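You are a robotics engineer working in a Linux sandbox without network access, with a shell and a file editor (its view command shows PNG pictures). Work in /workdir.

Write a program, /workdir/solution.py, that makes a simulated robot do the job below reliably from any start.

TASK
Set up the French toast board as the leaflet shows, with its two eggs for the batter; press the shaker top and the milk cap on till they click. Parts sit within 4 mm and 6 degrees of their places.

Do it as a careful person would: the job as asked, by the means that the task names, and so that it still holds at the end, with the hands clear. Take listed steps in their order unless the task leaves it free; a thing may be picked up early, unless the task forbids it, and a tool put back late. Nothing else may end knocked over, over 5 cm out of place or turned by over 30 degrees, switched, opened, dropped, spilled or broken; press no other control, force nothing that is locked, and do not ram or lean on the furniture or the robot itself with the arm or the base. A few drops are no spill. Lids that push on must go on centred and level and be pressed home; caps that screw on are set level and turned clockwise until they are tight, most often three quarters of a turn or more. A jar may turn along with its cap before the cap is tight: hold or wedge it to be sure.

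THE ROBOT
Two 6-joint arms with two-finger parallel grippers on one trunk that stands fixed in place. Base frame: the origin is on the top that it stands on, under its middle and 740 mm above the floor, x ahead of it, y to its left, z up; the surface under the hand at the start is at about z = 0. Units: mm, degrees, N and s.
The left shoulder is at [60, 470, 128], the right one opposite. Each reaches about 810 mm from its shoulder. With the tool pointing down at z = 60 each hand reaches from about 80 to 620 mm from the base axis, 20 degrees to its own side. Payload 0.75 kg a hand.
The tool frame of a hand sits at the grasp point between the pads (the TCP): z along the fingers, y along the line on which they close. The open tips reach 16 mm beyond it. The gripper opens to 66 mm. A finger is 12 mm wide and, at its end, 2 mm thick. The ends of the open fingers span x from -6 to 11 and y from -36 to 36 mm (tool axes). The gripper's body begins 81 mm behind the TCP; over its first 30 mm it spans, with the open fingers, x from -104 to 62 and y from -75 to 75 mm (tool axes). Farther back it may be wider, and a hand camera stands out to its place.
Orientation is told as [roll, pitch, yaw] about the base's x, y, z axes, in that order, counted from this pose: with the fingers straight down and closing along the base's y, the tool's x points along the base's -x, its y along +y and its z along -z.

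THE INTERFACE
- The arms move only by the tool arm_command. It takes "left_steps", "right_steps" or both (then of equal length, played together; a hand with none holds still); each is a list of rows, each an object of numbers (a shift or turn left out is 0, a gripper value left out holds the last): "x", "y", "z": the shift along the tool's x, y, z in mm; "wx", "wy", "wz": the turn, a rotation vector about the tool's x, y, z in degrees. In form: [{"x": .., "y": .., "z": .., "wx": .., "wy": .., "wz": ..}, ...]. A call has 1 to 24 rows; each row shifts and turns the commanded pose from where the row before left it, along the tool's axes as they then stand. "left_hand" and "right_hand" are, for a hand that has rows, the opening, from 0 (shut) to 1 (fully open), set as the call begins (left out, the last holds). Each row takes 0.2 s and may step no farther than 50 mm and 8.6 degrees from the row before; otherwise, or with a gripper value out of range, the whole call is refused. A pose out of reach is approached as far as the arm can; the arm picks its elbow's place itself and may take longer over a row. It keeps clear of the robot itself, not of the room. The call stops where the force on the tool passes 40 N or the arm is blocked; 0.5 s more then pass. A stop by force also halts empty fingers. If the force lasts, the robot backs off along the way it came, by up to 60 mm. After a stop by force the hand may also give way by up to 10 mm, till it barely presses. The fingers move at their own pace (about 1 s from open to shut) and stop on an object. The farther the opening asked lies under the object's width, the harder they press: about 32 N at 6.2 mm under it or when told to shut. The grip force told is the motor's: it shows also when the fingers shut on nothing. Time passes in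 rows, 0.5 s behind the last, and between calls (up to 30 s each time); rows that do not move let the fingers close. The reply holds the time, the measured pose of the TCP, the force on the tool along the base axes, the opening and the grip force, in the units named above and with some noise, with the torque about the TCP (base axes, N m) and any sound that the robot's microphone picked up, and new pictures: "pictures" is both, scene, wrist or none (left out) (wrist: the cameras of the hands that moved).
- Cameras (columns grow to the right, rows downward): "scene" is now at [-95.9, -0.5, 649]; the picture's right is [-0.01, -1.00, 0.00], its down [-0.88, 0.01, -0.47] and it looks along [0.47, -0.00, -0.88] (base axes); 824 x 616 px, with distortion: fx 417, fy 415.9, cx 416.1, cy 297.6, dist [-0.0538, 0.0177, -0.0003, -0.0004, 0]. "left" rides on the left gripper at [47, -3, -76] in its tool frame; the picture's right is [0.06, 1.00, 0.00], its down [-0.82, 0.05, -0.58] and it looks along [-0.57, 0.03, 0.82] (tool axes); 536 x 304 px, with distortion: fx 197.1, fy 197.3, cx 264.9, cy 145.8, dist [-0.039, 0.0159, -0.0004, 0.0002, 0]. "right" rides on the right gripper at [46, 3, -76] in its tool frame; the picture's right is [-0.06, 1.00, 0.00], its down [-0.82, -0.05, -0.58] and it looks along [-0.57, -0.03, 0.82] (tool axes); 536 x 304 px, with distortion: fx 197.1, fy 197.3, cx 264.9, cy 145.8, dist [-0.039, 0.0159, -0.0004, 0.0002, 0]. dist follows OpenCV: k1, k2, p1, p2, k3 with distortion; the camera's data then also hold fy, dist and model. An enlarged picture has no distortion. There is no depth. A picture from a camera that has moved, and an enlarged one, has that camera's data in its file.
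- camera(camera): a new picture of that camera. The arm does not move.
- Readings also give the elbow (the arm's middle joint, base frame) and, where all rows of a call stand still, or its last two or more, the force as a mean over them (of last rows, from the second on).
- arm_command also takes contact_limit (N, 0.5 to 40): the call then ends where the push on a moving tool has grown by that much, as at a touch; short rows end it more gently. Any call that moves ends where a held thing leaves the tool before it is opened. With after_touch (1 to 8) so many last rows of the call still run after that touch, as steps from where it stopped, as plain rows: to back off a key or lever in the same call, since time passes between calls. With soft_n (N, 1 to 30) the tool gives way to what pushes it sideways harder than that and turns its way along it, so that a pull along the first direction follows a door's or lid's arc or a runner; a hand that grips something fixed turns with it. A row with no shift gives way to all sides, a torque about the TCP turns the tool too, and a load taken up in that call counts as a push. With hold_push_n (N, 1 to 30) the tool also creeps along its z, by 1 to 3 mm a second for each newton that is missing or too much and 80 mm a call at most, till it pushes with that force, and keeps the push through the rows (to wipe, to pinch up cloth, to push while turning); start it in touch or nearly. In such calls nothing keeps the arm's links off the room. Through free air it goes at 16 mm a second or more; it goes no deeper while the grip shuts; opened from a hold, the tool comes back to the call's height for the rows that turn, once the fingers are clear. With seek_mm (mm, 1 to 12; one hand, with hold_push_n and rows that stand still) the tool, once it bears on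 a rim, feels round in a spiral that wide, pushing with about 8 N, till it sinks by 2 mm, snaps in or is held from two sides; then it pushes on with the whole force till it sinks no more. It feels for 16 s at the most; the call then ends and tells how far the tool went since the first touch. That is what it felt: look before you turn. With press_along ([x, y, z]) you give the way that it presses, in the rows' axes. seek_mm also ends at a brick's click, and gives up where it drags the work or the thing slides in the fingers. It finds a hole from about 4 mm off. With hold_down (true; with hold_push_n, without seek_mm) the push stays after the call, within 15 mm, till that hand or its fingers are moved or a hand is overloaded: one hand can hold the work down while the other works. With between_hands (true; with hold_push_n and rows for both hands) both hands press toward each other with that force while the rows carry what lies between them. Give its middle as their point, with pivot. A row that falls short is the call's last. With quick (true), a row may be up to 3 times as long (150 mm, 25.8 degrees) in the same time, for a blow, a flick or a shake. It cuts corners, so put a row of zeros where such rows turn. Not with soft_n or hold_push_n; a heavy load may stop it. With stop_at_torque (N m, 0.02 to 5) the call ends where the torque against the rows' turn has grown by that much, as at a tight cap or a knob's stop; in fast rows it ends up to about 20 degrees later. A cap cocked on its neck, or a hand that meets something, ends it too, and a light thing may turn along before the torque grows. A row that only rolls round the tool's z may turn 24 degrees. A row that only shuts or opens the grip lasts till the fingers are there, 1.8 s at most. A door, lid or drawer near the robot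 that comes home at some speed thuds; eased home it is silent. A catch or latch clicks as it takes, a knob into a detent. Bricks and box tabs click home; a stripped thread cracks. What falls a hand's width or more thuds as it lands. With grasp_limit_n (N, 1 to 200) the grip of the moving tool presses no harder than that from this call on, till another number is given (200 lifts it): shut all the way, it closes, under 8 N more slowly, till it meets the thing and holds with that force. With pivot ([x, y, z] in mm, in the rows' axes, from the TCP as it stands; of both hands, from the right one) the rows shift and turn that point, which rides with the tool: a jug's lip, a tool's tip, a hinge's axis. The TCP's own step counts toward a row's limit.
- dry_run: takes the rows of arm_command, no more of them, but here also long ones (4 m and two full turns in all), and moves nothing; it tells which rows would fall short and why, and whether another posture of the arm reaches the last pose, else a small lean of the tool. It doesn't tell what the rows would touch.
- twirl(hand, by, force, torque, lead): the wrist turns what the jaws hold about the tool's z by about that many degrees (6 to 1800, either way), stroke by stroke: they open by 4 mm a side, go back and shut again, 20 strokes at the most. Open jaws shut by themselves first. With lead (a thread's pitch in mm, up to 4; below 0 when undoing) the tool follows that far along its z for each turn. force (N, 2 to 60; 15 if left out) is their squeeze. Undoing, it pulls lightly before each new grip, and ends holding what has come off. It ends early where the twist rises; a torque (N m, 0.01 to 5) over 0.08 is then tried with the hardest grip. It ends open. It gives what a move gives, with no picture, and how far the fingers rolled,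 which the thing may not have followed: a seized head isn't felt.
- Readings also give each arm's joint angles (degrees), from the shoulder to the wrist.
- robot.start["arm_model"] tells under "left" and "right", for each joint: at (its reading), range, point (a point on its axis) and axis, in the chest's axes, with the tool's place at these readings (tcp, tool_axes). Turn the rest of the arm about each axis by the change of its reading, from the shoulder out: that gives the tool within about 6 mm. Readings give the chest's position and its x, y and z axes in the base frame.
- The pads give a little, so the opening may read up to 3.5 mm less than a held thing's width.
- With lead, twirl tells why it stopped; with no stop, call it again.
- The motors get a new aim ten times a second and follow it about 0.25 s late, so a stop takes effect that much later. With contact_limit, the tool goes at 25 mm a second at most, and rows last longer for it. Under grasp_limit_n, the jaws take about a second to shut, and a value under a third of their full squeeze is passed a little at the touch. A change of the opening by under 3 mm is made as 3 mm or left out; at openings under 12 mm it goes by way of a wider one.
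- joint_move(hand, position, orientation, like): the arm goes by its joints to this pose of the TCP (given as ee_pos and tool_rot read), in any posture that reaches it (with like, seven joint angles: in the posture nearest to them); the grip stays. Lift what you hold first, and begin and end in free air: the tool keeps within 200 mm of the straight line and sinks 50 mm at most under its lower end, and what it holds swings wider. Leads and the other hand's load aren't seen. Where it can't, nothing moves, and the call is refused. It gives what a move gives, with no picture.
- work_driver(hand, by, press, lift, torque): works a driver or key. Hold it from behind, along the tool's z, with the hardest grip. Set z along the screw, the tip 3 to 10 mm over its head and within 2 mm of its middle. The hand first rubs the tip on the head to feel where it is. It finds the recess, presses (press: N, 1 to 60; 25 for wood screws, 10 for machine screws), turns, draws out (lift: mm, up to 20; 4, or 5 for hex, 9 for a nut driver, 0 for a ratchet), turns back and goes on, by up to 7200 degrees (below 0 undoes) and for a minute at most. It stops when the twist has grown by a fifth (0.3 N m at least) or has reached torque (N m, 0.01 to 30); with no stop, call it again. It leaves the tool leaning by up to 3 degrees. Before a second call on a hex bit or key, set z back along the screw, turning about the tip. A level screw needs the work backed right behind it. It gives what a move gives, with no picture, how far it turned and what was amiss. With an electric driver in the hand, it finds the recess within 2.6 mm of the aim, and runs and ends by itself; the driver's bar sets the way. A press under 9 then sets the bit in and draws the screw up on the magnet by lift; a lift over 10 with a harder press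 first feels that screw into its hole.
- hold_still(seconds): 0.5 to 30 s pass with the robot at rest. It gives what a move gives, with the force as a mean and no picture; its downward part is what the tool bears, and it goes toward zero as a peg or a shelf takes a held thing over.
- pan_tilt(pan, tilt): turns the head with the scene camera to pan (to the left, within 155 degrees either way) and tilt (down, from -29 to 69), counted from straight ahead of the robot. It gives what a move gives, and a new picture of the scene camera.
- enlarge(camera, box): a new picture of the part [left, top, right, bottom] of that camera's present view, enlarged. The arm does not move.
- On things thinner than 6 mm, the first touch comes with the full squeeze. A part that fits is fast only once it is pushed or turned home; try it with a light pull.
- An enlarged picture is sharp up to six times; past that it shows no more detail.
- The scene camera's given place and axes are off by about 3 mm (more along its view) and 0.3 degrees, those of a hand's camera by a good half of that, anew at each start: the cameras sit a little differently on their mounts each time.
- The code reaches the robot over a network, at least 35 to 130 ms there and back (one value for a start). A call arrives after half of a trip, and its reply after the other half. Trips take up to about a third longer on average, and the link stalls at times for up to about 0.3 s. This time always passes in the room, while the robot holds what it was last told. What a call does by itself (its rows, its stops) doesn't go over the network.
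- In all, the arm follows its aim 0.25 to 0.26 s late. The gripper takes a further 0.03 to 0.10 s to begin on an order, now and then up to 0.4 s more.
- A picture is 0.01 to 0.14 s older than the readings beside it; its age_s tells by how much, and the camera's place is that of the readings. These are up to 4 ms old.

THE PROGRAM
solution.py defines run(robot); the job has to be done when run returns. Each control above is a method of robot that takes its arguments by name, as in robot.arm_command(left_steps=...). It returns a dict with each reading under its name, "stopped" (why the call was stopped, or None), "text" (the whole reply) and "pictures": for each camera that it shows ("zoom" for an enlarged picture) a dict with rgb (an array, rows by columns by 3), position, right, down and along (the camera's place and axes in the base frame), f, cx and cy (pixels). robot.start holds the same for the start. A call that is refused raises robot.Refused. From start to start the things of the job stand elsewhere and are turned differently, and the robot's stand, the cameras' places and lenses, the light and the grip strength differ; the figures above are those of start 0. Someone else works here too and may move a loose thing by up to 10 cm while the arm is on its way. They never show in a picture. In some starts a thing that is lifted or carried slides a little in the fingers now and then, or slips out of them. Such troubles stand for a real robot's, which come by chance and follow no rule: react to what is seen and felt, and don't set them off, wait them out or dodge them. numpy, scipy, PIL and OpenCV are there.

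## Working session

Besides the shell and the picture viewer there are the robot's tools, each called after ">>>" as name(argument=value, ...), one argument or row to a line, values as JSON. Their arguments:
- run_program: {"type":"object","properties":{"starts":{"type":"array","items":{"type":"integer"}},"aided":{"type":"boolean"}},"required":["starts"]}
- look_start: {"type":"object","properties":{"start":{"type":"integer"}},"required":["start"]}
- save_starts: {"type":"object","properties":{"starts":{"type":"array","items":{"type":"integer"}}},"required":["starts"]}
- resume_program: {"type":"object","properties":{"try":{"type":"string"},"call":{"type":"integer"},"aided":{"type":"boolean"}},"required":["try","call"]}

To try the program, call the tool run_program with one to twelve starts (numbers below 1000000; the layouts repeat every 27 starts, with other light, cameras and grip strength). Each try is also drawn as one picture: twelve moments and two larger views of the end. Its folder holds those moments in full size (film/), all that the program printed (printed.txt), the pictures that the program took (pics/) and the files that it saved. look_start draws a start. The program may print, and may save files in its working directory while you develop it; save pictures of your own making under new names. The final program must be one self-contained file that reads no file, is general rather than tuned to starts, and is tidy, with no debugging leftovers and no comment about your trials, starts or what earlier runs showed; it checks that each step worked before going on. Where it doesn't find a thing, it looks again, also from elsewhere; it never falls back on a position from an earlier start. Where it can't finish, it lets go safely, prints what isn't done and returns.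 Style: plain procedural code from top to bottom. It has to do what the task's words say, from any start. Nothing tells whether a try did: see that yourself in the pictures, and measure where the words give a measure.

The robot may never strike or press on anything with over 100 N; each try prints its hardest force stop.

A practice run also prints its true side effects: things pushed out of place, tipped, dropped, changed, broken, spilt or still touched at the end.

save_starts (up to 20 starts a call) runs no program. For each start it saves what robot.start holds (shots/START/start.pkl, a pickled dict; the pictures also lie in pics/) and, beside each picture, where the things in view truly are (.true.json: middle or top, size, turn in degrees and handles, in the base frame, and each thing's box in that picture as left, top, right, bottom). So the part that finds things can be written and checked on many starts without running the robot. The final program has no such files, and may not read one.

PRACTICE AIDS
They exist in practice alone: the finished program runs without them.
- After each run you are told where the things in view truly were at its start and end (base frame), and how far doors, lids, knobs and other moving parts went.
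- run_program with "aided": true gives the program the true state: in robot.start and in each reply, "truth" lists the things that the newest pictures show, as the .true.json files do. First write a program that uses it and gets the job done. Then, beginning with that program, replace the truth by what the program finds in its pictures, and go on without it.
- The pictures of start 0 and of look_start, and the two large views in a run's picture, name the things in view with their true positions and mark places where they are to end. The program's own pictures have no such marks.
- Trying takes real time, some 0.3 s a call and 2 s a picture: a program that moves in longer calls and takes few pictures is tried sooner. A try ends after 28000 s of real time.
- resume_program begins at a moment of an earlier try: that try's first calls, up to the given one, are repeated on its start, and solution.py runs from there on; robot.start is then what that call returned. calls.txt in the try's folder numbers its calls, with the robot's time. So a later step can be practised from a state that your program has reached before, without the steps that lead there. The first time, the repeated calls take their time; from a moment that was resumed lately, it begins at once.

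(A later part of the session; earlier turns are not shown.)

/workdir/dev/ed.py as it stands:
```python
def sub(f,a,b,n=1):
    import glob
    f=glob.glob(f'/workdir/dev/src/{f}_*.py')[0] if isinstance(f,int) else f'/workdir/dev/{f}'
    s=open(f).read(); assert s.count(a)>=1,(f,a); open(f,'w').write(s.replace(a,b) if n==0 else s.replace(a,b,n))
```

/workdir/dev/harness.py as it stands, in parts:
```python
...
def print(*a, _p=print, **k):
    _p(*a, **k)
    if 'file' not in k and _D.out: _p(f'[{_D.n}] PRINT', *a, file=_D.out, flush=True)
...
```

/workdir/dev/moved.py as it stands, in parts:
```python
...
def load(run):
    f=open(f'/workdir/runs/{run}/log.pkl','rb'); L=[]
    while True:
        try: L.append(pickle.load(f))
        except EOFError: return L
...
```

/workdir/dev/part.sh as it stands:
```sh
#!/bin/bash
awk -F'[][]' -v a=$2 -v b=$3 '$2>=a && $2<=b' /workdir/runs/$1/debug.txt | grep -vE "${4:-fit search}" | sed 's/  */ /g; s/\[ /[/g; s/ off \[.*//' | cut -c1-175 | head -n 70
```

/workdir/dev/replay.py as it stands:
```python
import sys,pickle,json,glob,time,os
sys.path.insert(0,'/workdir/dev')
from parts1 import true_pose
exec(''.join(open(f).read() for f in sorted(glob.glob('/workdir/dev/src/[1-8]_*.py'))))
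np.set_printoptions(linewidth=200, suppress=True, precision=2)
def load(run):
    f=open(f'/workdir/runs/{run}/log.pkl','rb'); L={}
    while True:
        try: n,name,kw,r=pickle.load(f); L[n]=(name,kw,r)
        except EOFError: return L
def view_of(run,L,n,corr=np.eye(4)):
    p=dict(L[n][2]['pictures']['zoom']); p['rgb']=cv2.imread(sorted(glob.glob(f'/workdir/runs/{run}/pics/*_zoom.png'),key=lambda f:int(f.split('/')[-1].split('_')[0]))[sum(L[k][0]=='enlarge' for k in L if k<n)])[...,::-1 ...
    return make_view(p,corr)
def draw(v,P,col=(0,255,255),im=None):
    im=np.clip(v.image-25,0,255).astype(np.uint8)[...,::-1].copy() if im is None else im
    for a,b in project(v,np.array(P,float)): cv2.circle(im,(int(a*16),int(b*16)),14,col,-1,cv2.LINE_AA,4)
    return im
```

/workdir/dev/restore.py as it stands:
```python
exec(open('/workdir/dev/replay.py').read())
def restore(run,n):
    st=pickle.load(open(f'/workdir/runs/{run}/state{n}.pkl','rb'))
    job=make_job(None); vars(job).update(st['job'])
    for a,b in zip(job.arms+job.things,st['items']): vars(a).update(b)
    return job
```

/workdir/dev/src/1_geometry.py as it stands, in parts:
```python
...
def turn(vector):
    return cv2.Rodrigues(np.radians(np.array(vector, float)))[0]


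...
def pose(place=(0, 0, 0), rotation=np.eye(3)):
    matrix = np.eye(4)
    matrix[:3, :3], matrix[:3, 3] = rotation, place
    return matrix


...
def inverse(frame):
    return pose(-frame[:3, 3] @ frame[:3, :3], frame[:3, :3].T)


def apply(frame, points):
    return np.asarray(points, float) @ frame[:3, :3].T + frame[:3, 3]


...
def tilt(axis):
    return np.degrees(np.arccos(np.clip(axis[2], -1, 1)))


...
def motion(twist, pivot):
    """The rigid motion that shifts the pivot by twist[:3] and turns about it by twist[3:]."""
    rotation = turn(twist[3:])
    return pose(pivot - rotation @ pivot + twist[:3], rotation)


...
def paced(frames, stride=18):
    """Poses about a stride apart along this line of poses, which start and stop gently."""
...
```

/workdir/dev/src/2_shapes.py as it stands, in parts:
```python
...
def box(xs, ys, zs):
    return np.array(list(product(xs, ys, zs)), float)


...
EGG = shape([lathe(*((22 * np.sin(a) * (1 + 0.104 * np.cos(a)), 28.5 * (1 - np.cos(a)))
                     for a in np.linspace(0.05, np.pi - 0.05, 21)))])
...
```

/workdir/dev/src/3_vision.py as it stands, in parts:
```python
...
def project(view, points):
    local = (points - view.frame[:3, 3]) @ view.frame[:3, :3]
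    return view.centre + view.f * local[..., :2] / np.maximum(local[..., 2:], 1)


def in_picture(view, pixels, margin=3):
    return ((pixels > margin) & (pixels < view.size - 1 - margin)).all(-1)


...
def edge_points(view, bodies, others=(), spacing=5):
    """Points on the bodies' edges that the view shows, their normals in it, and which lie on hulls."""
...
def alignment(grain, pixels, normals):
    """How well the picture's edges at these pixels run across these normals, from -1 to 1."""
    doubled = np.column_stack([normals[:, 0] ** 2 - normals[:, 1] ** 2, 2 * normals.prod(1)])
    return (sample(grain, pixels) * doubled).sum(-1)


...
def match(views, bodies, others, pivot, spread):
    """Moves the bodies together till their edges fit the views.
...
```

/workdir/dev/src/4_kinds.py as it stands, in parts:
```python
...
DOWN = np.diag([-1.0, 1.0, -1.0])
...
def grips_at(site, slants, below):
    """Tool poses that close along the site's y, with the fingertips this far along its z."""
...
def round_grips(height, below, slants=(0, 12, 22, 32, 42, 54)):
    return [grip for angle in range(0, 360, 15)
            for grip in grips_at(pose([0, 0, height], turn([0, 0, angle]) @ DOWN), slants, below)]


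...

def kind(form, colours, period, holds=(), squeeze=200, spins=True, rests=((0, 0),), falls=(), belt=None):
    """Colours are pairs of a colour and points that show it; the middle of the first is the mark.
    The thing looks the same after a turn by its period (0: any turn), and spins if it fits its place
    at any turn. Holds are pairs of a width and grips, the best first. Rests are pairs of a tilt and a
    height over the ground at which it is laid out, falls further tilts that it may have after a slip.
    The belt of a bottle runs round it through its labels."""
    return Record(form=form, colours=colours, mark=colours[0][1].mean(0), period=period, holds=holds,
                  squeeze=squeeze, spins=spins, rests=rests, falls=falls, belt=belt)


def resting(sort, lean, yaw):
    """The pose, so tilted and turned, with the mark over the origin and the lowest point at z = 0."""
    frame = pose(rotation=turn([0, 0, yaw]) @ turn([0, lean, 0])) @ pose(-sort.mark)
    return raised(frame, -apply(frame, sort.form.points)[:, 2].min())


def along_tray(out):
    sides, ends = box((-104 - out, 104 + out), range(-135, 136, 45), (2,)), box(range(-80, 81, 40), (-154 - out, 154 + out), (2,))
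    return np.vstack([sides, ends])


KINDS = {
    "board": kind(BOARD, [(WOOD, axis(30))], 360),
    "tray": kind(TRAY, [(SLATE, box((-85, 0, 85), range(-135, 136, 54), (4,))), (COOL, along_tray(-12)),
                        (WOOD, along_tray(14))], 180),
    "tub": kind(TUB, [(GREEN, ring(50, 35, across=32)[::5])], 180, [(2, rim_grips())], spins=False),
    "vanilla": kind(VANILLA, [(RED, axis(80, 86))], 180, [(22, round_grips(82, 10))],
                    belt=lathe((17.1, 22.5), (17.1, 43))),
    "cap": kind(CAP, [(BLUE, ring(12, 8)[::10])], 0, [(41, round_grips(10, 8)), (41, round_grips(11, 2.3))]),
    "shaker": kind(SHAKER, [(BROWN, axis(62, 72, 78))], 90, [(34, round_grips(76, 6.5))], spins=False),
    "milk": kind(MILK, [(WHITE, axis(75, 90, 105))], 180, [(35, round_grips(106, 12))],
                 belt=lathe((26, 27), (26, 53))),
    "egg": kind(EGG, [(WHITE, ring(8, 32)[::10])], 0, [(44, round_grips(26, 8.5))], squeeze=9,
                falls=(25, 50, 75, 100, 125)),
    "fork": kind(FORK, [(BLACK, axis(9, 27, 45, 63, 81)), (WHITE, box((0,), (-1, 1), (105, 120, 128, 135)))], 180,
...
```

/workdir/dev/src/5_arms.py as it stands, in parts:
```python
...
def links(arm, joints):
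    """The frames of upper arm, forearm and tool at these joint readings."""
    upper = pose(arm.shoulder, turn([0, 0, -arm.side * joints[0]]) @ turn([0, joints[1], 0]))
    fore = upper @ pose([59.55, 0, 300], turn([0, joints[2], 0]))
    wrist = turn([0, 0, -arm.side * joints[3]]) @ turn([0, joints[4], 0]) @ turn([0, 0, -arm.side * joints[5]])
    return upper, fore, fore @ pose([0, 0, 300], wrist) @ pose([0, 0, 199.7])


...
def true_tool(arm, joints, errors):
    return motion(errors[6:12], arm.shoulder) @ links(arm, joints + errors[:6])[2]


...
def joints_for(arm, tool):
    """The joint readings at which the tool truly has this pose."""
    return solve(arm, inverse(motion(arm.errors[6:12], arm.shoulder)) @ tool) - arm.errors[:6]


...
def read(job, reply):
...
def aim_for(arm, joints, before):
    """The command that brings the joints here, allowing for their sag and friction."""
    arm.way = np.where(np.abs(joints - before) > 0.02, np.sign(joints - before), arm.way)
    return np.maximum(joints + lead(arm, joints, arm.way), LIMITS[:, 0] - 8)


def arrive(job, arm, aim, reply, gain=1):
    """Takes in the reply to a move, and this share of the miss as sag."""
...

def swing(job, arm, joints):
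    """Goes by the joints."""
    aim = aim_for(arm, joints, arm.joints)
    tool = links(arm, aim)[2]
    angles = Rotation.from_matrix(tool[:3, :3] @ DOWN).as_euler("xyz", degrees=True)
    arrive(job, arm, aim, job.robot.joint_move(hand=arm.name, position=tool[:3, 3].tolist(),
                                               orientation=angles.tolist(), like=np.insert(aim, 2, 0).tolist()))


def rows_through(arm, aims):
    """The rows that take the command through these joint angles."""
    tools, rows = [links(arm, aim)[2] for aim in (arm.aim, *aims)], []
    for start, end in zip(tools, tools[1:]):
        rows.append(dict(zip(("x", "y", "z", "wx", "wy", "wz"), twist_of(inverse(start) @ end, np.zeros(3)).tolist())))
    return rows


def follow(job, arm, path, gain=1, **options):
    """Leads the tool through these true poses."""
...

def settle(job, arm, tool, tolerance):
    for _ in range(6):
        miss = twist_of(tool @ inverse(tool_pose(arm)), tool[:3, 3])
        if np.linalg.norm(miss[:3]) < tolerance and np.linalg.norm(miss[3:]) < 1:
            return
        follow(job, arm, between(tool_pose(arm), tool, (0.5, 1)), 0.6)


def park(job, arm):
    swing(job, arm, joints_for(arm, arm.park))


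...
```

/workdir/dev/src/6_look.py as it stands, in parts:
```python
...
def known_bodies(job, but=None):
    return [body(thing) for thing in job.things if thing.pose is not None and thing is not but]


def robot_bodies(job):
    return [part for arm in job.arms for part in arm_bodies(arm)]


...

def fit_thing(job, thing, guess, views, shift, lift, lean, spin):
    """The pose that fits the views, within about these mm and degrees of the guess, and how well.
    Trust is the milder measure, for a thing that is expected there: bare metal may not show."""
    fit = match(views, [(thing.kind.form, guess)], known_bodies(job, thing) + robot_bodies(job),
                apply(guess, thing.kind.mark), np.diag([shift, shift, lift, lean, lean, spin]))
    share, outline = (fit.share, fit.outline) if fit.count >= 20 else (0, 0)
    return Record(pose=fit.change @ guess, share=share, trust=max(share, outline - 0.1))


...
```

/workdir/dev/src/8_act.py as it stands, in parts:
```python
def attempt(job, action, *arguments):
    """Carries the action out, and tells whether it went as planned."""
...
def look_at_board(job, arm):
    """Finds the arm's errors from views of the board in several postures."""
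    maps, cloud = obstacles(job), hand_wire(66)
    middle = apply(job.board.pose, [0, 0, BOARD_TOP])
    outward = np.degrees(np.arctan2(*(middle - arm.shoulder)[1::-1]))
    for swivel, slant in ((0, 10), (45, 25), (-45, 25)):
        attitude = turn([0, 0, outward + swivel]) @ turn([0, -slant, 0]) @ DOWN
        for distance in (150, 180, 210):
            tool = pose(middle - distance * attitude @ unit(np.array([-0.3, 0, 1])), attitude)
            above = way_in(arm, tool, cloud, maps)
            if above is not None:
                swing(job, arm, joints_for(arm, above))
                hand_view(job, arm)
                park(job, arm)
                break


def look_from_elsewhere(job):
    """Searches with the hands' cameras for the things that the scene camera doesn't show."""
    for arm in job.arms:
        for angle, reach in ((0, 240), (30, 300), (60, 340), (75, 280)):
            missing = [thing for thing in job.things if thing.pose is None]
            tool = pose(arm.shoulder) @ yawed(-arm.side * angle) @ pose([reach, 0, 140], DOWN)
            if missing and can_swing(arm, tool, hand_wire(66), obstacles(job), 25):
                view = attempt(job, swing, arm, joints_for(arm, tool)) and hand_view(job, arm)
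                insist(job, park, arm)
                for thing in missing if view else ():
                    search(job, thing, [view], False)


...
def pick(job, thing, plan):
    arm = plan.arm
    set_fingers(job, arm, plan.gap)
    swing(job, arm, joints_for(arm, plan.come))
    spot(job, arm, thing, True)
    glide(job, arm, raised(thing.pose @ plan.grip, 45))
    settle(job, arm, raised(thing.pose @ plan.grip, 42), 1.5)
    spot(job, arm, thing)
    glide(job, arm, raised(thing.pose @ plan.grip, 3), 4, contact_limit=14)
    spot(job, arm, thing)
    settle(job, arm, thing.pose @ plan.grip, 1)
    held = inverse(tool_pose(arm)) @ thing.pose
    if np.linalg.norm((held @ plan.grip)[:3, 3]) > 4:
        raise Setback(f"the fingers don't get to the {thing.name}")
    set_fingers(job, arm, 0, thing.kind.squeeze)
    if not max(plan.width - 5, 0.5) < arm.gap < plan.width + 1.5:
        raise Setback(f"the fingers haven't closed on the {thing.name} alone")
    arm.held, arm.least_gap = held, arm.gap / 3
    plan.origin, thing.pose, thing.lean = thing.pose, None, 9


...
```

```bash
cd /workdir/dev; cat > t.py <<'E'
import glob,re,os
import numpy as np
for f in sorted(glob.glob('/workdir/runs/02*/debug.txt')):
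    run=f.split('/')[-2]; out=[]; best={}
    for l in open(f):
        m=re.match(r'\[(\d+)\] +fit check_hold (\w+) 2 share ([\d.]+)/[\d.]+ n \d+ d \[([^\]]*)\]',l)
        if m:
            d=np.array(m.group(4).split(),float)
            if (np.linalg.norm(d[:3])>3.0 or np.linalg.norm(d[3:5])>5) and float(m.group(3))>0.6: out.append(f'{m.group(1)}:{m.group(2)} {d.round(0).astype(int).tolist()}')
    if out: print(run,int(run.split('start')[1])%27,*out)
E
python t.py | cut -c1-250; python - <<'E'
exec(open('/workdir/dev/restore.py').read())
L=load('024_start47')
seen=set()
for n in sorted(L):
    for t in L[n][2].get('truth',[]) if L[n][2].get('pictures') else []:
        if 'white egg' in t['name'] and n>280:
            key=(tuple(t['centre']),t.get('tilt'),t.get('yaw'))
            if key not in seen: print(n,key)
            seen.add(key)
E
```

```text
020_start0 0 124:tub [-3, -2, 3, 0, 1, 2]
020_start12 12 479:top [2, -2, 2, 0, 0, 0]
020_start13 13 121:tub [1, -3, 2, 4, 0, -3] 121:tub [2, -3, 2, 3, 0, -5] 227:egg [0, -1, -3, -1, 0, 0] 227:egg [0, -2, -2, 0, 8, 0]
020_start18 18 117:tub [-4, -5, 0, 2, 1, 4] 117:tub [-4, -6, 0, 1, 1, 4] 171:tub [2, 3, 0, 1, 1, 0] 171:tub [2, 3, 0, 0, 1, 0]
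020_start20 20 86:tub [4, 2, 3, 1, 2, -2] 134:tub [-3, 0, 2, 0, 0, 0]
020_start3 3 128:tub [0, -3, 2, 1, -1, -3] 550:vanilla [-1, 3, 1, -1, -1, 0] 605:fork [0, -2, 4, -2, 0, 0] 605:fork [0, -1, 4, -2, -1, 0]
020_start7 7 226:tub [2, 2, -2, -1, -1, 1] 276:egg [-2, 1, -3, 1, 1, 0] 276:egg [-2, 1, -4, 1, 2, 0] 283:egg [1, -1, 2, 5, 7, 0]
020_start9 9 126:tub [-4, -3, 1, 2, -2, 6] 126:tub [-4, -3, 1, 2, -2, 6] 278:milk [-3, 0, 1, 0, 1, 1]
022_start12 12 78:tub [2, 0, 2, -1, 3, 4] 501:top [1, -4, 3, 0, 0, 0]
022_start13 13 127:tub [1, -3, 3, 3, 0, -5]
022_start18 18 78:tub [-5, -5, -1, 1, 0, 7] 130:tub [2, 2, 2, 0, 0, 0] 357:cap [-1, -2, 1, 0, 0, 0]
022_start20 20 74:tub [4, 1, 4, -1, 4, -6] 79:tub [2, 1, -2, 3, -1, 0] 125:tub [-3, 0, 2, 1, -1, -1] 176:egg [0, 2, -4, 0, 0, 0] 262:egg [4, -2, 0, 0, 1, 0] 440:shaker [0, 0, -5, 0, 0, 3] 635:fork [0, 1, 3, 1, 0, 1]
022_start9 9 151:tub [-3, -3, 0, 1, -1, 5]
023_start1 1 127:tub [0, -3, 0, 1, 1, -2] 173:egg [1, -2, 2, 0, 0, 0]
023_start10 10 76:tub [1, -5, -2, -1, 0, -5] 123:tub [-1, -4, 3, 3, 0, -4]
023_start11 11 129:tub [3, 0, 0, 1, 1, -1]
023_start15 15 118:tub [-2, 2, -2, -1, -1, -1] 268:milk [0, 3, 3, 0, 0, 2]
023_start16 16 123:tub [2, 1, -7, 2, -4, 0] 406:shaker [1, 1, -4, 0, 1, -2] 468:top [2, -4, 1, -2, 1, 0]
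023_start19 19 73:tub [0, 3, 2, -1, 2, -2] 120:tub [-4, -2, 2, 2, 0, 5] 125:tub [-2, -2, 0, -2, 1, 3]
023_start2 2 591:fork [0, 1, -3, 0, 0, -10]
023_start23 23 75:tub [0, -1, -4, 0, -1, 3] 121:tub [0, -5, 2, 3, 0, -7]
023_start4 4 78:tub [3, -7, -2, 0, 1, 6] 316:cap [-1, 0, -4, 1, 0, 0] 446:top [0, -3, 2, -1, 0, 0] 446:top [0, -3, 2, -1, 0, 0] 601:fork [2, 3, 2, 0, 0, 1]
023_start5 5 71:tub [-3, -2, 0, 1, 1, 0] 581:fork [-1, 0, -3, 0, 0, 2]
023_start6 6 75:tub [-4, 1, 1, -1, -1, 1] 150:tub [-3, -3, -3, 0, -1, 5] 596:vanilla [1, -1, -8, 0, 0, 0] 648:fork [1, 0, -3, 0, -1, 1]
023_start8 8 267:milk [-1, 3, 1, 1, 1, 0]
024_start29 2 124:tub [-3, -4, 0, 1, -2, -6] 390:shaker [-3, 0, -2, 0, 0, 0] 521:vanilla [-3, 0, -2, 0, 0, 1] 663:fork [1, 0, 6, 0, 0, 2]
024_start31 4 82:tub [3, -4, -1, 0, 2, 3] 133:tub [2, -2, -3, 1, -3, 0] 470:top [2, -3, 1, -1, 1, 0] 470:top [2, -3, 1, -1, 2, 0] 552:vanilla [-1, 0, -4, 0, 0, 1]
024_start41 14 121:tub [-4, -5, 0, 1, -2, 5]
024_start47 20 121:tub [-4, -2, 3, 2, -1, -4] 289:egg [1, -3, -1, 7, 6, 0]
024_start48 21 125:tub [-6, -6, -1, 1, 0, 6]
024_start49 22 107:tub [-3, 3, 0, -2, -1, -6] 683:fork [2, -2, 2, -1, 0, 1]
024_start51 24 127:tub [-4, 0, -1, 0, 0, -1]
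024_start52 25 79:tub [0, -4, 2, 0, 0, 1] 271:milk [0, -3, 0, 0, 0, 1]
024_start53 26 77:tub [-2, 2, 2, 0, 0, 0] 124:tub [0, -6, 4, 3, 0, -4]
288 ((145.0, -163.0, 71.0), 47, 3.0)
288 ((361.0, 256.0, 32.0), 0, -89.0)
292 ((145.0, -163.0, 69.0), 39, 3.0)
313 ((146.0, -164.0, 43.0), 39, 0.0)
344 ((145.0, -162.0, 73.0), 56, 63.0)
349 ((141.0, -161.0, 75.0), 51, 58.0)
366 ((140.0, -161.0, 44.0), 49, 57.0)
```

```bash
cd /workdir/dev; ./part.sh 024_start47 311 430 "fit search|cal |None| go " | cut -c1-165 | head -40
```

```text
[315] fit measure egg 2 share 0.41/0.41 n 132 d [1. 0.4 -1.8 0.1 0. 0. ] [146.8 -162.8 16. ] yaw -75.6 tilt 0.2 | e-t [0.9 1.2 1. ] yaw 0.0 tilt 39 z 4.0
[319] fit recheck egg 2 share 0.46/0.46 n 135 d [-0.5 -0.3 -0.4 0. 0. 0. ] [147.1 -162.9 15.6] yaw -0.4 tilt 0.0 | e-t [1.1 1.1 0.6] yaw 0.0 tilt 39 z 4.0
[319] fit recheck egg 2 share 0.46/0.46 n 135 d [0. -0. -0.1 0. 0. -0. ] [147.1 -162.9 15.5] yaw -0.4 tilt 0.0 | e-t [1.1 1.1 0.5] yaw 0.0 tilt 39 z 4.0
[322] SURVEY boa 0.82 tra 0.86 tra 0.88 tub 0.95 tub 0.92 egg 0.00 egg 0.74 mil 0.75 cap 0.94 sha 0.85 top 0.78 van 0.71 for 0.70 tra 0.86 tra 0.88
[322] SEAT egg [-14.4 20.3 32.5 50.4 85.8 -43.6] False False
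[324] PLAN egg right gap 66 tilt 42 q [49. -3. 143. 64. 44. -121.] -> [102. 20. 118. -47. 79. -38.] 1.8s total 754s pics 113
[325] fingers (66,) gap 66.1 force 0.0
[329] fit spot egg 2 share 0.85/0.85 n 154 d [1.4 -1. -3.7 -1.9 -1.2 -0.5] [134.9 -143. 43.6] yaw 101.2 tilt 93.9 | e-t [2.6 -3.4 -1.3] yaw 0.0 tilt 39 z 4.0
[333] fit spot egg 1 share 0.76/0.76 n 58 d [-0. 0.6 0.2 -0.2 -0.1 -0.1] [134.9 -142.4 43.6] yaw 100.0 tilt 93.7 | e-t [2.6 -2.7 -1.2] yaw 0.0 tilt 39 z 4.0
[336] fit spot egg 1 share 0.80/0.80 n 67 d [-0.7 0.9 2.1 0.2 -0.1 0.4] [134. -141.6 45.8] yaw 99.1 tilt 93.8 | e-t [1.9 -1.8 1. ] yaw 0.0 tilt 39 z 4.0
[339] fingers (0, 9) gap 43.3 force 7.9
[345] fit check_hold egg 2 share 0.40/0.40 n 122 d [3.6 -1.2 -1. 0. -1.1 0. ] [150.5 -162.3 45.2] yaw -15.3 tilt 1.3 | e-t [4.8 -0.5 0.2] yaw 63.0 tilt 56 z 32.0
[345] fit check_hold egg 2 share 0.58/0.58 n 117 d [5.8 -2.4 -5.4 -5.1 -4.4 0. ] [154.5 -166.4 41. ] yaw -15.2 tilt 6.6 | e-t [7.3 -2. -4.2] yaw 63.0 tilt 56 z 32.0
[345] fit check_hold egg 2 share 0.60/0.60 n 116 d [0.4 -0.2 -0.9 -0.4 -0.4 0. ] [155.1 -166.8 40.1] yaw -15.1 tilt 7.2 | e-t [7.7 -2.3 -5.1] yaw 63.0 tilt 56 z 32.0
[350] fit check_hold egg 2 share 0.63/0.63 n 95 d [0.6 0.1 -1. -0.2 -0.4 0. ] [148.6 -163.3 40.2] yaw -15.5 tilt 0.6 | e-t [7.4 -2.3 -6.8] yaw 58.0 tilt 51 z 34.0
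[350] fit check_hold egg 2 share 0.61/0.61 n 97 d [0.4 0.1 -0.6 -1.6 -2.9 -0. ] [149.9 -164.1 40.7] yaw -15.4 tilt 3.4 | e-t [7.4 -2.4 -6.4] yaw 58.0 tilt 51 z 34.0
[350] fit check_hold egg 2 share 0.62/0.62 n 94 d [-0. -0. 0. -0.2 -0.1 -0. ] [149.9 -164.2 40.7] yaw -15.4 tilt 3.6 | e-t [7.4 -2.5 -6.4] yaw 58.0 tilt 51 z 34.0
[361] LOWER -6.3
[362] fingers (66,) gap 66.1 force 0.1
[368] fit measure egg 2 share 0.63/0.63 n 90 d [-0.3 0.2 -0.2 -0.4 -0. 0.1] [147.3 -163.2 9.6] yaw -15.4 tilt 0.5 | e-t [7.2 -2. -6.4] yaw 57.0 tilt 49 z 2.0
[371] SURVEY boa 0.86 tra 0.86 tra 0.88 tub 0.95 tub 0.92 egg 0.84 egg 0.73 mil 0.75 cap 0.94 sha 0.85 top 0.77 van 0.71 for 0.70 tra 0.86 tra 0.88
[371] SEAT egg [-0.3 -0.6 -6.4 -0.5 -0.2 -15. ] False False
[415] PRINT Setback: there is no way to bring the egg to its place
[419] fit recheck egg 1 share 0.53/0.53 n 97 d [-2.6 0.9 -0.3 -0. -0. 0. ] [145. -161.7 15.7] yaw -0.4 tilt 0.1 | e-t [5. -0.7 -0.3] yaw 57.0 tilt 49 z 2.0
[419] fit recheck egg 1 share 0.53/0.53 n 97 d [-0.1 0. -0. -0.1 -0. -0. ] [145. -161.7 15.6] yaw -0.4 tilt 0.1 | e-t [4.9 -0.6 -0.4] yaw 57.0 tilt 49 z 2.0
[426] SURVEY boa 0.83 tra 0.86 tra 0.89 tub 0.95 tub 0.92 egg 0.00 egg 0.74 mil 0.76 cap 0.94 sha 0.85 top 0.77 van 0.70 for 0.70 tra 0.86 tra 0.89
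[430] fit recheck egg 1 share 0.54/0.54 n 97 d [-2.7 0.9 -0.3 -0.1 -0. -0.1] [145. -161.7 15.7] yaw -0.5 tilt 0.1 | e-t [5. -0.6 -0.3] yaw 57.0 tilt 49 z 2.0
[430] fit recheck egg 1 share 0.56/0.56 n 97 d [-0. 0. -0. -0.1 -0. -0. ] [145. -161.7 15.6] yaw -0.5 tilt 0.1 | e-t [4.9 -0.6 -0.4] yaw 57.0 tilt 49 z 2.0
```

```bash
cd /workdir/dev; rm -f a.png; cat > t.py <<'E'
exec(open('/workdir/dev/restore.py').read())
ims=[]
for run,ns in (('024_start34',(197,221)),('024_start47',(239,315))):
    L=load(run)
    for n in ns:
        while L[n][0]!='enlarge' or L[n][1]['camera']!='scene' or L[n][1]['box'][2]-L[n][1]['box'][0]>200: n-=1
        v=view_of(run,L,n); ims.append(cv2.resize(draw(v,[[0,0,0]]),(560,420)))
        print(n,[(t['centre'],t['tilt'],t['yaw']) for t in L[n][2]['truth'] if 'white egg' in t['name']])
cv2.imwrite('a.png',np.vstack([np.hstack(ims[:2]),np.hstack(ims[2:])]))
E
python t.py; ls ../runs/024_start34/state*
```

```text
197 [([307.0, 382.0, 28.0], 66, -78.0), ([360.0, 304.0, 32.0], 0, -87.0)]
221 [([304.0, 382.0, 27.0], 61, -80.0), ([360.0, 304.0, 32.0], 0, -87.0)]
239 [([313.0, 324.0, 26.0], 111, -54.0), ([361.0, 256.0, 32.0], 0, -89.0)]
315 [([146.0, -164.0, 43.0], 39, 0.0), ([361.0, 256.0, 32.0], 0, -89.0)]
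../runs/024_start34/state107.pkl
../runs/024_start34/state160.pkl
../runs/024_start34/state190.pkl
../runs/024_start34/state222.pkl
../runs/024_start34/state298.pkl
../runs/024_start34/state374.pkl
../runs/024_start34/state450.pkl
../runs/024_start34/state526.pkl
../runs/024_start34/state56.pkl
../runs/024_start34/state602.pkl
../runs/024_start34/state678.pkl
```

View /workdir/dev/a.png

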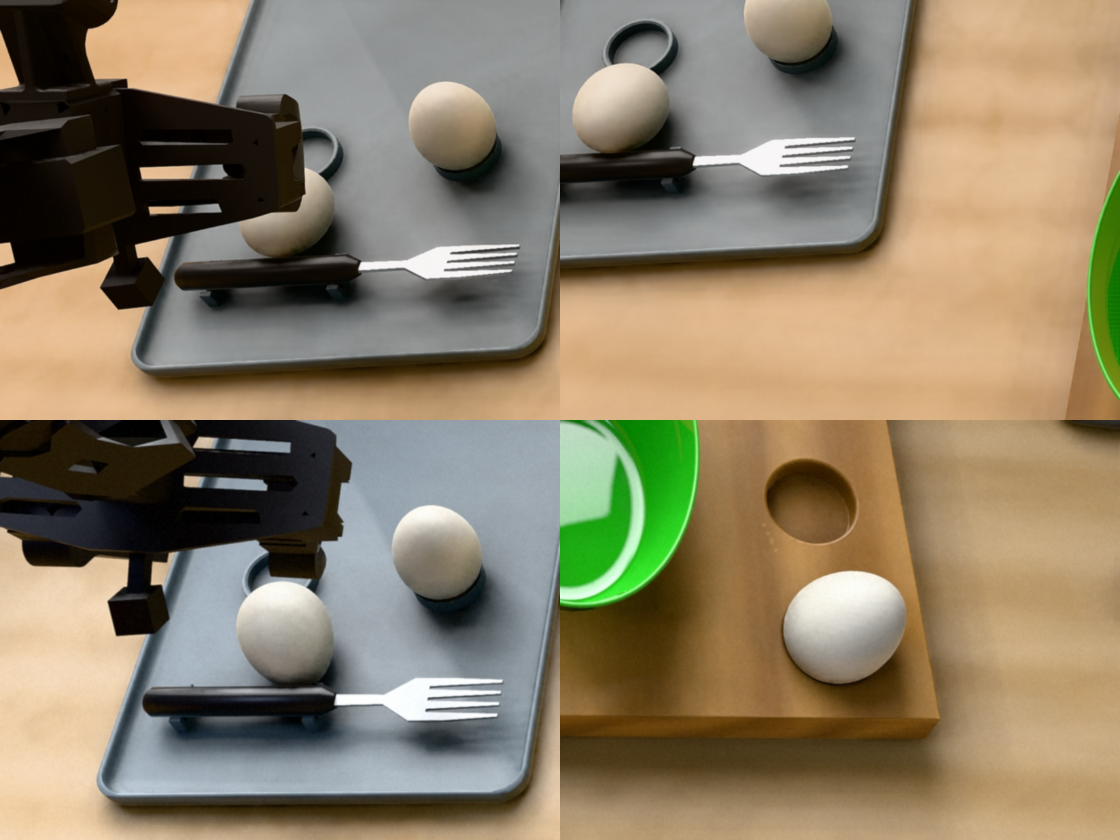

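```bash
cd /workdir/dev; cat > t.py <<'E'
import glob,re,os,collections
import numpy as np
S=collections.defaultdict(list)
for f in sorted(glob.glob('/workdir/runs/02[234]*/debug.txt')):
    for l in open(f):
        m=re.match(r'\[(\d+)\] +fit (\w+) (\w+) (\d) share ([\d.]+)/([\d.]+) n (\d+) .* tilt ([\d.]+) \| e-t \[([^\]]*)\] yaw \S+ tilt (\d+)',l)
        if m and m.group(3)=='egg' and abs(float(m.group(8))-float(m.group(10)))<8 and np.linalg.norm(np.array(m.group(9).split(),float))<9:
            S[m.group(2),m.group(4)].append(float(m.group(5)))
for k,v in S.items(): print(k,len(v),np.percentile(v,[0,3,10,25,50]).round(2))
E
python t.py; grep -h "PRINT Setback" ../runs/02[234]*/debug.txt | sed 's/^\[[0-9]*\] //' | cut -c1-80 | sort | uniq -c | sort -rn | head; grep  "not where" ../runs/02[0234]*/debug.txt | cut -c1-110 | head -30
```

```text
('search', '1') 120 [0.96 0.97 0.98 0.99 1.  ]
('spot', '2') 60 [0.67 0.69 0.72 0.78 0.92]
('spot', '1') 120 [0.86 0.94 0.96 0.97 1.  ]
('check_hold', '2') 110 [0.68 0.71 0.77 0.82 0.92]
('measure', '2') 54 [0.89 0.92 0.97 0.99 1.  ]
('search', '2') 8 [0.71 0.72 0.73 0.74 0.76]
('recheck', '1') 4 [1. 1. 1. 1. 1.]
      9 PRINT Setback: there is no way to bring the egg to its place
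      4 PRINT Setback: the tub is not where it was
      4 PRINT Setback: the left hand has lost its hold
      3 PRINT Setback: it found no way there; nothing moved
      2 PRINT Setback: the fork is not where it was
      1 PRINT Setback: the right hand has lost its hold
      1 PRINT Setback: the left arm was stopped: stopped (left hand): the force on the t
      1 PRINT Setback: the fork is not in the hand as it should be
      1 PRINT Setback: the fingers haven't closed on the vanilla alone
      1 PRINT Setback: the fingers haven't closed on the cap alone
../runs/020_start20/debug.txt:[340] PRINT Setback: the egg is not where it was
../runs/020_start20/debug.txt:[405] PRINT Setback: the egg is not where it was
../runs/020_start3/debug.txt:[643] PRINT Setback: the fork is not where it was
../runs/020_start3/debug.txt:[662] PRINT Setback: the fork is not where it was
../runs/022_start13/debug.txt:[326] PRINT Setback: the cap is not where it was
../runs/022_start9/debug.txt:[111] PRINT Setback: the tub is not where it was
../runs/023_start6/debug.txt:[113] PRINT Setback: the tub is not where it was
../runs/023_start8/debug.txt:[645] PRINT Setback: the fork is not where it was
../runs/024_start31/debug.txt:[608] PRINT Setback: the fork is not where it was
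../runs/024_start45/debug.txt:[65] PRINT Setback: the tub is not where it was
../runs/024_start47/debug.txt:[252] PRINT Setback: the egg is not where it was
../runs/024_start49/debug.txt:[63] PRINT Setback: the tub is not where it was
```

```bash
cd /workdir/dev; cp -r src src_v2; cat ed.py; cat testplan.py; cat > e.py <<'E'
from ed import sub
# swing by rows
s=open('src/5_arms.py').read()
a=s.index('def swing('); b=s.index('def rows_through')
s=s[:a]+s[b:]
s=s.replace('''def settle(''','''def swing(job, arm, tool):
    """Goes to this pose with all joints turning evenly."""
    line = np.linspace(arm.joints, joints_for(arm, tool), 30)
    follow(job, arm, paced([true_tool(arm, joints, arm.errors) for joints in line], 25))


def settle(''')
s=s.replace("swing(job, arm, joints_for(arm, arm.park))","swing(job, arm, arm.park)")
open('src/5_arms.py','w').write(s)
s=open('src/8_act.py').read()
s=s.replace("swing(job, arm, joints_for(arm, above))","swing(job, arm, above)").replace("attempt(job, swing, arm, joints_for(arm, tool))","attempt(job, swing, arm, tool)").replace("swing(job, arm, joints_for(arm, plan.come))","swing(job, arm, plan.come)")
open('src/8_act.py','w').write(s)
E
python e.py; grep -n "swing(\|arm.aim" src/*.py
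```

```text
def sub(f,a,b,n=1):
    import glob
    f=glob.glob(f'/workdir/dev/src/{f}_*.py')[0] if isinstance(f,int) else f'/workdir/dev/{f}'
    s=open(f).read(); assert s.count(a)>=1,(f,a); open(f,'w').write(s.replace(a,b) if n==0 else s.replace(a,b,n))
import sys,pickle,json,glob,time
sys.path.insert(0,'/workdir/dev')
from parts1 import true_pose
exec(''.join(open(f).read() for f in sorted(glob.glob('/workdir/dev/src/[1-7]_*.py'))))
np.set_printoptions(linewidth=200, suppress=True, precision=2)
NAMES={'station board':'board','egg tray':'tray','milk and spice tray':'tray','dipping tub':'tub','vanilla bottle':'vanilla','milk bottle cap':'cap','square cinnamon shaker':'shaker','small milk bottle':'milk','white egg':'egg','beating fork':'fork','shaker top':'top'}
def in_reach(*a): return True
def layout(s):
    tr=json.load(open(glob.glob(f'/workdir/shots/{s}/pics/*scene.true.json')[0])); tr=tr if isinstance(tr,list) else tr['things']
    job=Record(arms=[make_arm('left',1,[200,560,260]),make_arm('right',-1,[250,-480,300])])
    job.things=[Record(name=NAMES[t['name']],kind=KINDS[NAMES[t['name']]],pose=true_pose(t),failures=[],entry=14) for t in tr if t['name'] in NAMES]
    job.board=job.things[0]; job.parts=[]
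    for a in job.arms: a.joints=joints_for(a,a.park); a.gap=66
    return job
def steps_of(job):
    B=job.things[0].pose; by=lambda n:[t for t in job.things if t.name==n]
    steps=[]
    for n,ats in (('tub',OVALS),('egg',EGG_HOLES)):
        ps=[B@pose([*a,16]) for a in ats]; th=by(n)
        if sum(((t.pose-p)[:2,3]**2).sum()**.25 for t,p in zip(th,ps))>sum(((t.pose-p)[:2,3]**2).sum()**.25 for t,p in zip(th[::-1],ps)): th=th[::-1]
        steps+=list(zip(th,ps))
    for n,a,z in (('milk',MILK_HOLE,16),('cap',MILK_HOLE,117),('shaker',SQUARE_HOLE,16),('top',SQUARE_HOLE,83),('vanilla',VANILLA_HOLE,16),('fork',TUBE,30)): steps.append((by(n)[0],B@pose([*a,z])))
    return steps
if __name__=='__main__':
  for s in eval(sys.argv[1]):
    job=layout(s); t0=time.time(); line=[]
    for t,p in steps_of(job):
        for rep in range(3):
            pl=plan_move(job,t,t.pose,p)
            if pl is None:
                pl=plan_relay(job,t,p)
                if pl is None: line.append(t.name[:4]+':NONE'); break
                line.append(f'RELAY{pl.goal[:2,3].round()}{pl.arm.name[0]}'); t.pose=pl.goal; continue
            line.append(f"{t.name[:4]}:{pl.arm.name[0]}{tilt(-(t.pose@pl.grip)[:3,2]):.0f}"+(f"/{tilt(-(pl.goal@pl.grip)[:3,2]):.0f}" if t.name=='fork' else '')+('!' if pl.gap<pl.width+20 else '')+f"^{max(apply(T@inverse(pl.grip),t.kind.form.points)[:,2].min() for T in pl.across):.0f}"); t.pose=pl.goal
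            if not t.kind.period or round(heading(inverse(p)@pl.goal))%t.kind.period==0: break
        t.pose=p
    print(s,round(heading(job.board.pose)),*line,round(time.time()-t0),flush=True)
src/5_arms.py:89:    arm.aim = arm.joints + lead(arm, arm.joints, np.zeros(6)) if stopped else aim
src/5_arms.py:101:    tools, rows = [links(arm, aim)[2] for aim in (arm.aim, *aims)], []
src/5_arms.py:111:        aims, before = [arm.aim], arm.joints
src/5_arms.py:125:    rows = rows_through(arm, [*np.linspace(arm.aim, above, 14)[1:], *below])
src/5_arms.py:133:def swing(job, arm, tool):
src/5_arms.py:148:    swing(job, arm, arm.park)
src/7_plan.py:103:def can_swing(arm, tool, cloud, maps, above):
src/7_plan.py:113:    return next((tool for tool in tools if can_swing(arm, tool, cloud, maps, 25)), None)
src/7_plan.py:122:                if can_swing(arm, raised(back, height), cloud, crowded, above):
src/8_act.py:28:                swing(job, arm, above)
src/8_act.py:40:            if missing and can_swing(arm, tool, hand_wire(66), obstacles(job), 25):
src/8_act.py:108:    swing(job, arm, plan.come)
src/8_act.py:220:    swing(job, arm, plan.come)
```

```bash
cd /workdir/dev; cat > e.py <<'E'
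from ed import sub
s=open('src/5_arms.py').read()
a=s.index('def swing('); b=s.index('def settle(')
s=s[:a]+s[b:]
s=s.replace('''def rows_through(''','''def swing(job, arm, tool):
    """Goes to this pose by the joints, in legs so short that the robot takes no way of its own."""
    goal = joints_for(arm, tool)
    legs = int(np.abs(goal - arm.joints)[:5].max() / 60) + 1
    for joints in np.linspace(arm.joints, goal, legs + 1)[1:]:
        aim = aim_for(arm, joints, arm.joints)
        order = links(arm, aim)[2]
        angles = Rotation.from_matrix(order[:3, :3] @ DOWN).as_euler("xyz", degrees=True)
        reply = job.robot.joint_move(hand=arm.name, position=order[:3, 3].tolist(),
                                     orientation=angles.tolist(), like=np.insert(aim, 2, 0).tolist())
        arrive(job, arm, aim, reply)


def rows_through(''')
open('src/5_arms.py','w').write(s)

# kinds
sub(4,'''def kind(form, colours, period, holds=(), squeeze=200, spins=True, rests=((0, 0),), falls=(), belt=None):''',
'''def kind(form, colours, period, holds=(), squeeze=200, spins=True, rests=((0, 0),), falls=(), belt=None):''')
sub(4,'''[(22, round_grips(82, 10))],
                    belt''','''[(22, round_grips(82, 10))],
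                    falls=(90,), belt''')
sub(4,'''[(34, round_grips(76, 6.5))], spins=False),''','''[(34, round_grips(76, 6.5))],
                   spins=False, falls=(90,)),''')
sub(4,'''[(35, round_grips(106, 12))],
                 belt''','''[(35, round_grips(106, 12))],
                 falls=(90,), belt''')
sub(4,'''[(44, round_grips(26, 8.5))], squeeze=9,
                falls=(25, 50, 75, 100, 125)),''','''[(44, round_grips(26, 10.5))],
                squeeze=9, falls=(45, 90)),''')
sub(4,'''    return Record(form=form, colours=colours, mark=colours[0][1].mean(0), period=period, holds=holds,
                  squeeze=squeeze, spins=spins, rests=rests, falls=falls, belt=belt)
''','''    return Record(form=form, colours=colours, mark=colours[0][1].mean(0), period=period, holds=holds,
                  squeeze=squeeze, spins=spins, rests=rests, falls=falls, belt=belt,
                  middle=np.array([0, 0, form.points[:, 2].max() / 2]))


def holds_for(sort, frame):
    """The holds for a thing with this pose. One that has fallen over is taken by its middle, wherever it is slim."""
    holds, points = [], apply(frame, sort.form.points)
    if sort.falls and tilt(frame[:3, 2]) > 20:
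        lengthwise = np.degrees(np.arctan2(frame[1, 2], frame[0, 2]))
        for angle, below in product((0, 20, -20, 90, 45, -45), (10.5, 7)):
            site = pose(apply(frame, sort.middle), turn([0, 0, lengthwise + angle]) @ DOWN)
            width = np.ptp(points @ site[:3, 1])
            if width < 58 and (angle == 0 or sort.form is EGG):
                holds.append((width, grips_at(inverse(frame) @ site, range(-60, 61, 10), below)))
    return holds or sort.holds


def tumbled(sort, frame, leans, step):
    """The pose, tilted about the thing's middle by each of these angles and toward all sides."""
    return [frame @ motion(np.r_[0, 0, 0, turn([0, 0, side]) @ [0, lean, 0]], sort.middle)
            for lean in leans for side in range(0, 360, step)]
''')

sub(6,'''def fit_thing(job, thing, guess, views, shift, lift, lean, spin):
    """The pose that fits the views, within about these mm and degrees of the guess, and how well.
    Trust is the milder measure, for a thing that is expected there: bare metal may not show."""
    fit = match(views, [(thing.kind.form, guess)], known_bodies(job, thing) + robot_bodies(job),
                apply(guess, thing.kind.mark), np.diag([shift, shift, lift, lean, lean, spin]))
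''','''def outline_score(view, form, frame, others):
    """How well the outline of a thing that is turned like this fits the view, here or nearby."""
    points, normals, _ = edge_points(view, [(form, frame)], others)
    shifts = box(np.arange(-4, 4.1, 0.5), np.arange(-4, 4.1, 0.5), (0,)) @ view.frame[:3, :3].T
    if len(points) < 10:
        return 0
    return alignment(view.grain, project(view, points + shifts[:, None]), normals).mean(1).max()


def fit_thing(job, thing, guess, views, shift, lift, lean, spin):
    """The pose that fits the views, within about these mm and degrees of the guess, and how well.
    Trust is the milder measure, for a thing that is expected there: bare metal may not show.
    An egg looks much alike whichever way it lies, so if its tilt is in doubt, all tilts are tried."""
    sort, others = thing.kind, known_bodies(job, thing) + robot_bodies(job)
    fit = match(views, [(sort.form, guess)], others, apply(guess, sort.mark),
                np.diag([shift, shift, lift, lean, lean, spin]))
    if sort.form is EGG and lean >= 1 and 0.2 < fit.share < 0.95:
        frames = [fit.change @ guess, *tumbled(sort, fit.change @ guess, range(20, 180, 15), 20)]
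        scores = np.array([sum(outline_score(view, EGG, frame, others) for view in views) for frame in frames])
        if scores.max() > 1.05 * scores[0]:
            guess = frames[scores.argmax()]
            fit = match(views, [(EGG, guess)], others, apply(guess, sort.middle), np.diag([2.5] * 3 + [6] * 3))
''')
E
python e.py; cat > t.py <<'E'
exec(open('/workdir/dev/restore.py').read())
def truth_of(L,n,c):
    ts=[t for t in L[n][2]['truth'] if 'white egg' in t['name']]
    t=min(ts,key=lambda t:np.linalg.norm(np.array(t['centre'])-c)); return t['centre'],t['tilt'],t['yaw']
for run,st,ns,c in (('024_start47',183,None,(313,324,26)),('024_start47',322,None,(146,-164,43)),('024_start47',371,None,(140,-161,44)),('024_start34',190,None,(307,382,28)),('024_start34',222,None,(304,382,27))):
    L=load(run); job=restore(run,st); job.robot=None
    egg=min((t for t in job.parts if t.name=='egg'),key=lambda t:-t.lean-t.attempts)
    for n in range(st,st-12,-1):
        if L[n][0]=='enlarge' and L[n][1]['camera']=='scene' and L[n][1]['box'][2]-L[n][1]['box'][0]<200:
            v=view_of(run,L,n,job.level)
            if in_picture(v,project(v,np.array(c,float)),100):
                t0=time.time()
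                guess=pose(np.array(c)+[2,-2,-28.5])
                f=fit_thing(job,egg,guess,[v],4,4.5,9,6); f2=fit_thing(job,egg,f.pose,[v],2.5,2.2,9,3)
                print(run,n,truth_of(L,n,c),'->',round(f.share,2),round(f2.share,2),apply(f2.pose,egg.kind.middle).round(1),round(tilt(f2.pose[:3,2])),f2.pose[:3,2],round(time.time()-t0,1)); break
E
python t.py
```

```text
024_start47 183 ([313.0, 324.0, 26.0], 111, -54.0) -> 0.71 0.79 [317.2 320.9  28.7] 169 [-0.18  0.05 -0.98] 2.0
024_start47 322 ([146.0, -164.0, 43.0], 39, 0.0) -> 1.0 1.0 [ 146.4 -165.9   47.5] 38 [ 0.15 -0.6   0.78] 0.2
024_start47 368 ([140.0, -161.0, 44.0], 49, 57.0) -> 1.0 1.0 [ 142.3 -163.3   42.9] 153 [-0.2  -0.41 -0.89] 1.2
024_start34 190 ([307.0, 382.0, 28.0], 66, -78.0) -> 0.97 0.97 [302.1 383.4  26.4] 67 [-0.92 -0.04  0.4 ] 1.1
024_start34 222 ([304.0, 382.0, 27.0], 61, -80.0) -> 0.99 0.99 [300.2 383.2  25.8] 62 [-0.88 -0.04  0.47] 1.1
```

```bash
cd /workdir/dev; rm -f a.png; cat > t.py <<'E'
exec(open('/workdir/dev/restore.py').read())
run,st,c='024_start47',183,(313,324,26)
L=load(run); job=restore(run,st)
print([(t.name,None if t.pose is None else t.pose[:3,3].round(),t.lean) for t in job.parts if t.name=='egg'])
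egg=job.parts[2] if job.parts[2].lean>1 else job.parts[3]
v=view_of(run,L,183,job.level); ims=[]
for d in ([2,-2,0],[5,-4,0],[0,0,0]):
    guess=pose(np.array(c)+d+np.array([0,0,-28.5]))
    f=fit_thing(job,egg,guess,[v],4,4.5,9,6); f=fit_thing(job,egg,f.pose,[v],2.5,2.2,9,3)
    print(f.share,tilt(f.pose[:3,2]),f.pose[:3,2])
    P,n,_=edge_points(v,[(EGG,f.pose)],known_bodies(job,egg)); im=draw(v,P); u=project(v,np.array(c,float)).astype(int)
    ims.append(cv2.resize(im[max(u[1]-130,0):u[1]+130,max(u[0]-130,0):u[0]+130],(420,420)))
cv2.imwrite('a.png',np.hstack(ims))
E
python t.py
```

```text
[('egg', array([300., 311.,  38.]), 9), ('egg', array([365., 253.,   5.]), 0.2)]
0.7901659577808702 169.25042557431277 [-0.18  0.05 -0.98]
0.9104376674260107 148.95025527904815 [-0.49 -0.17 -0.86]
0.7906842217755413 169.45202566314558 [-0.17  0.06 -0.98]
```

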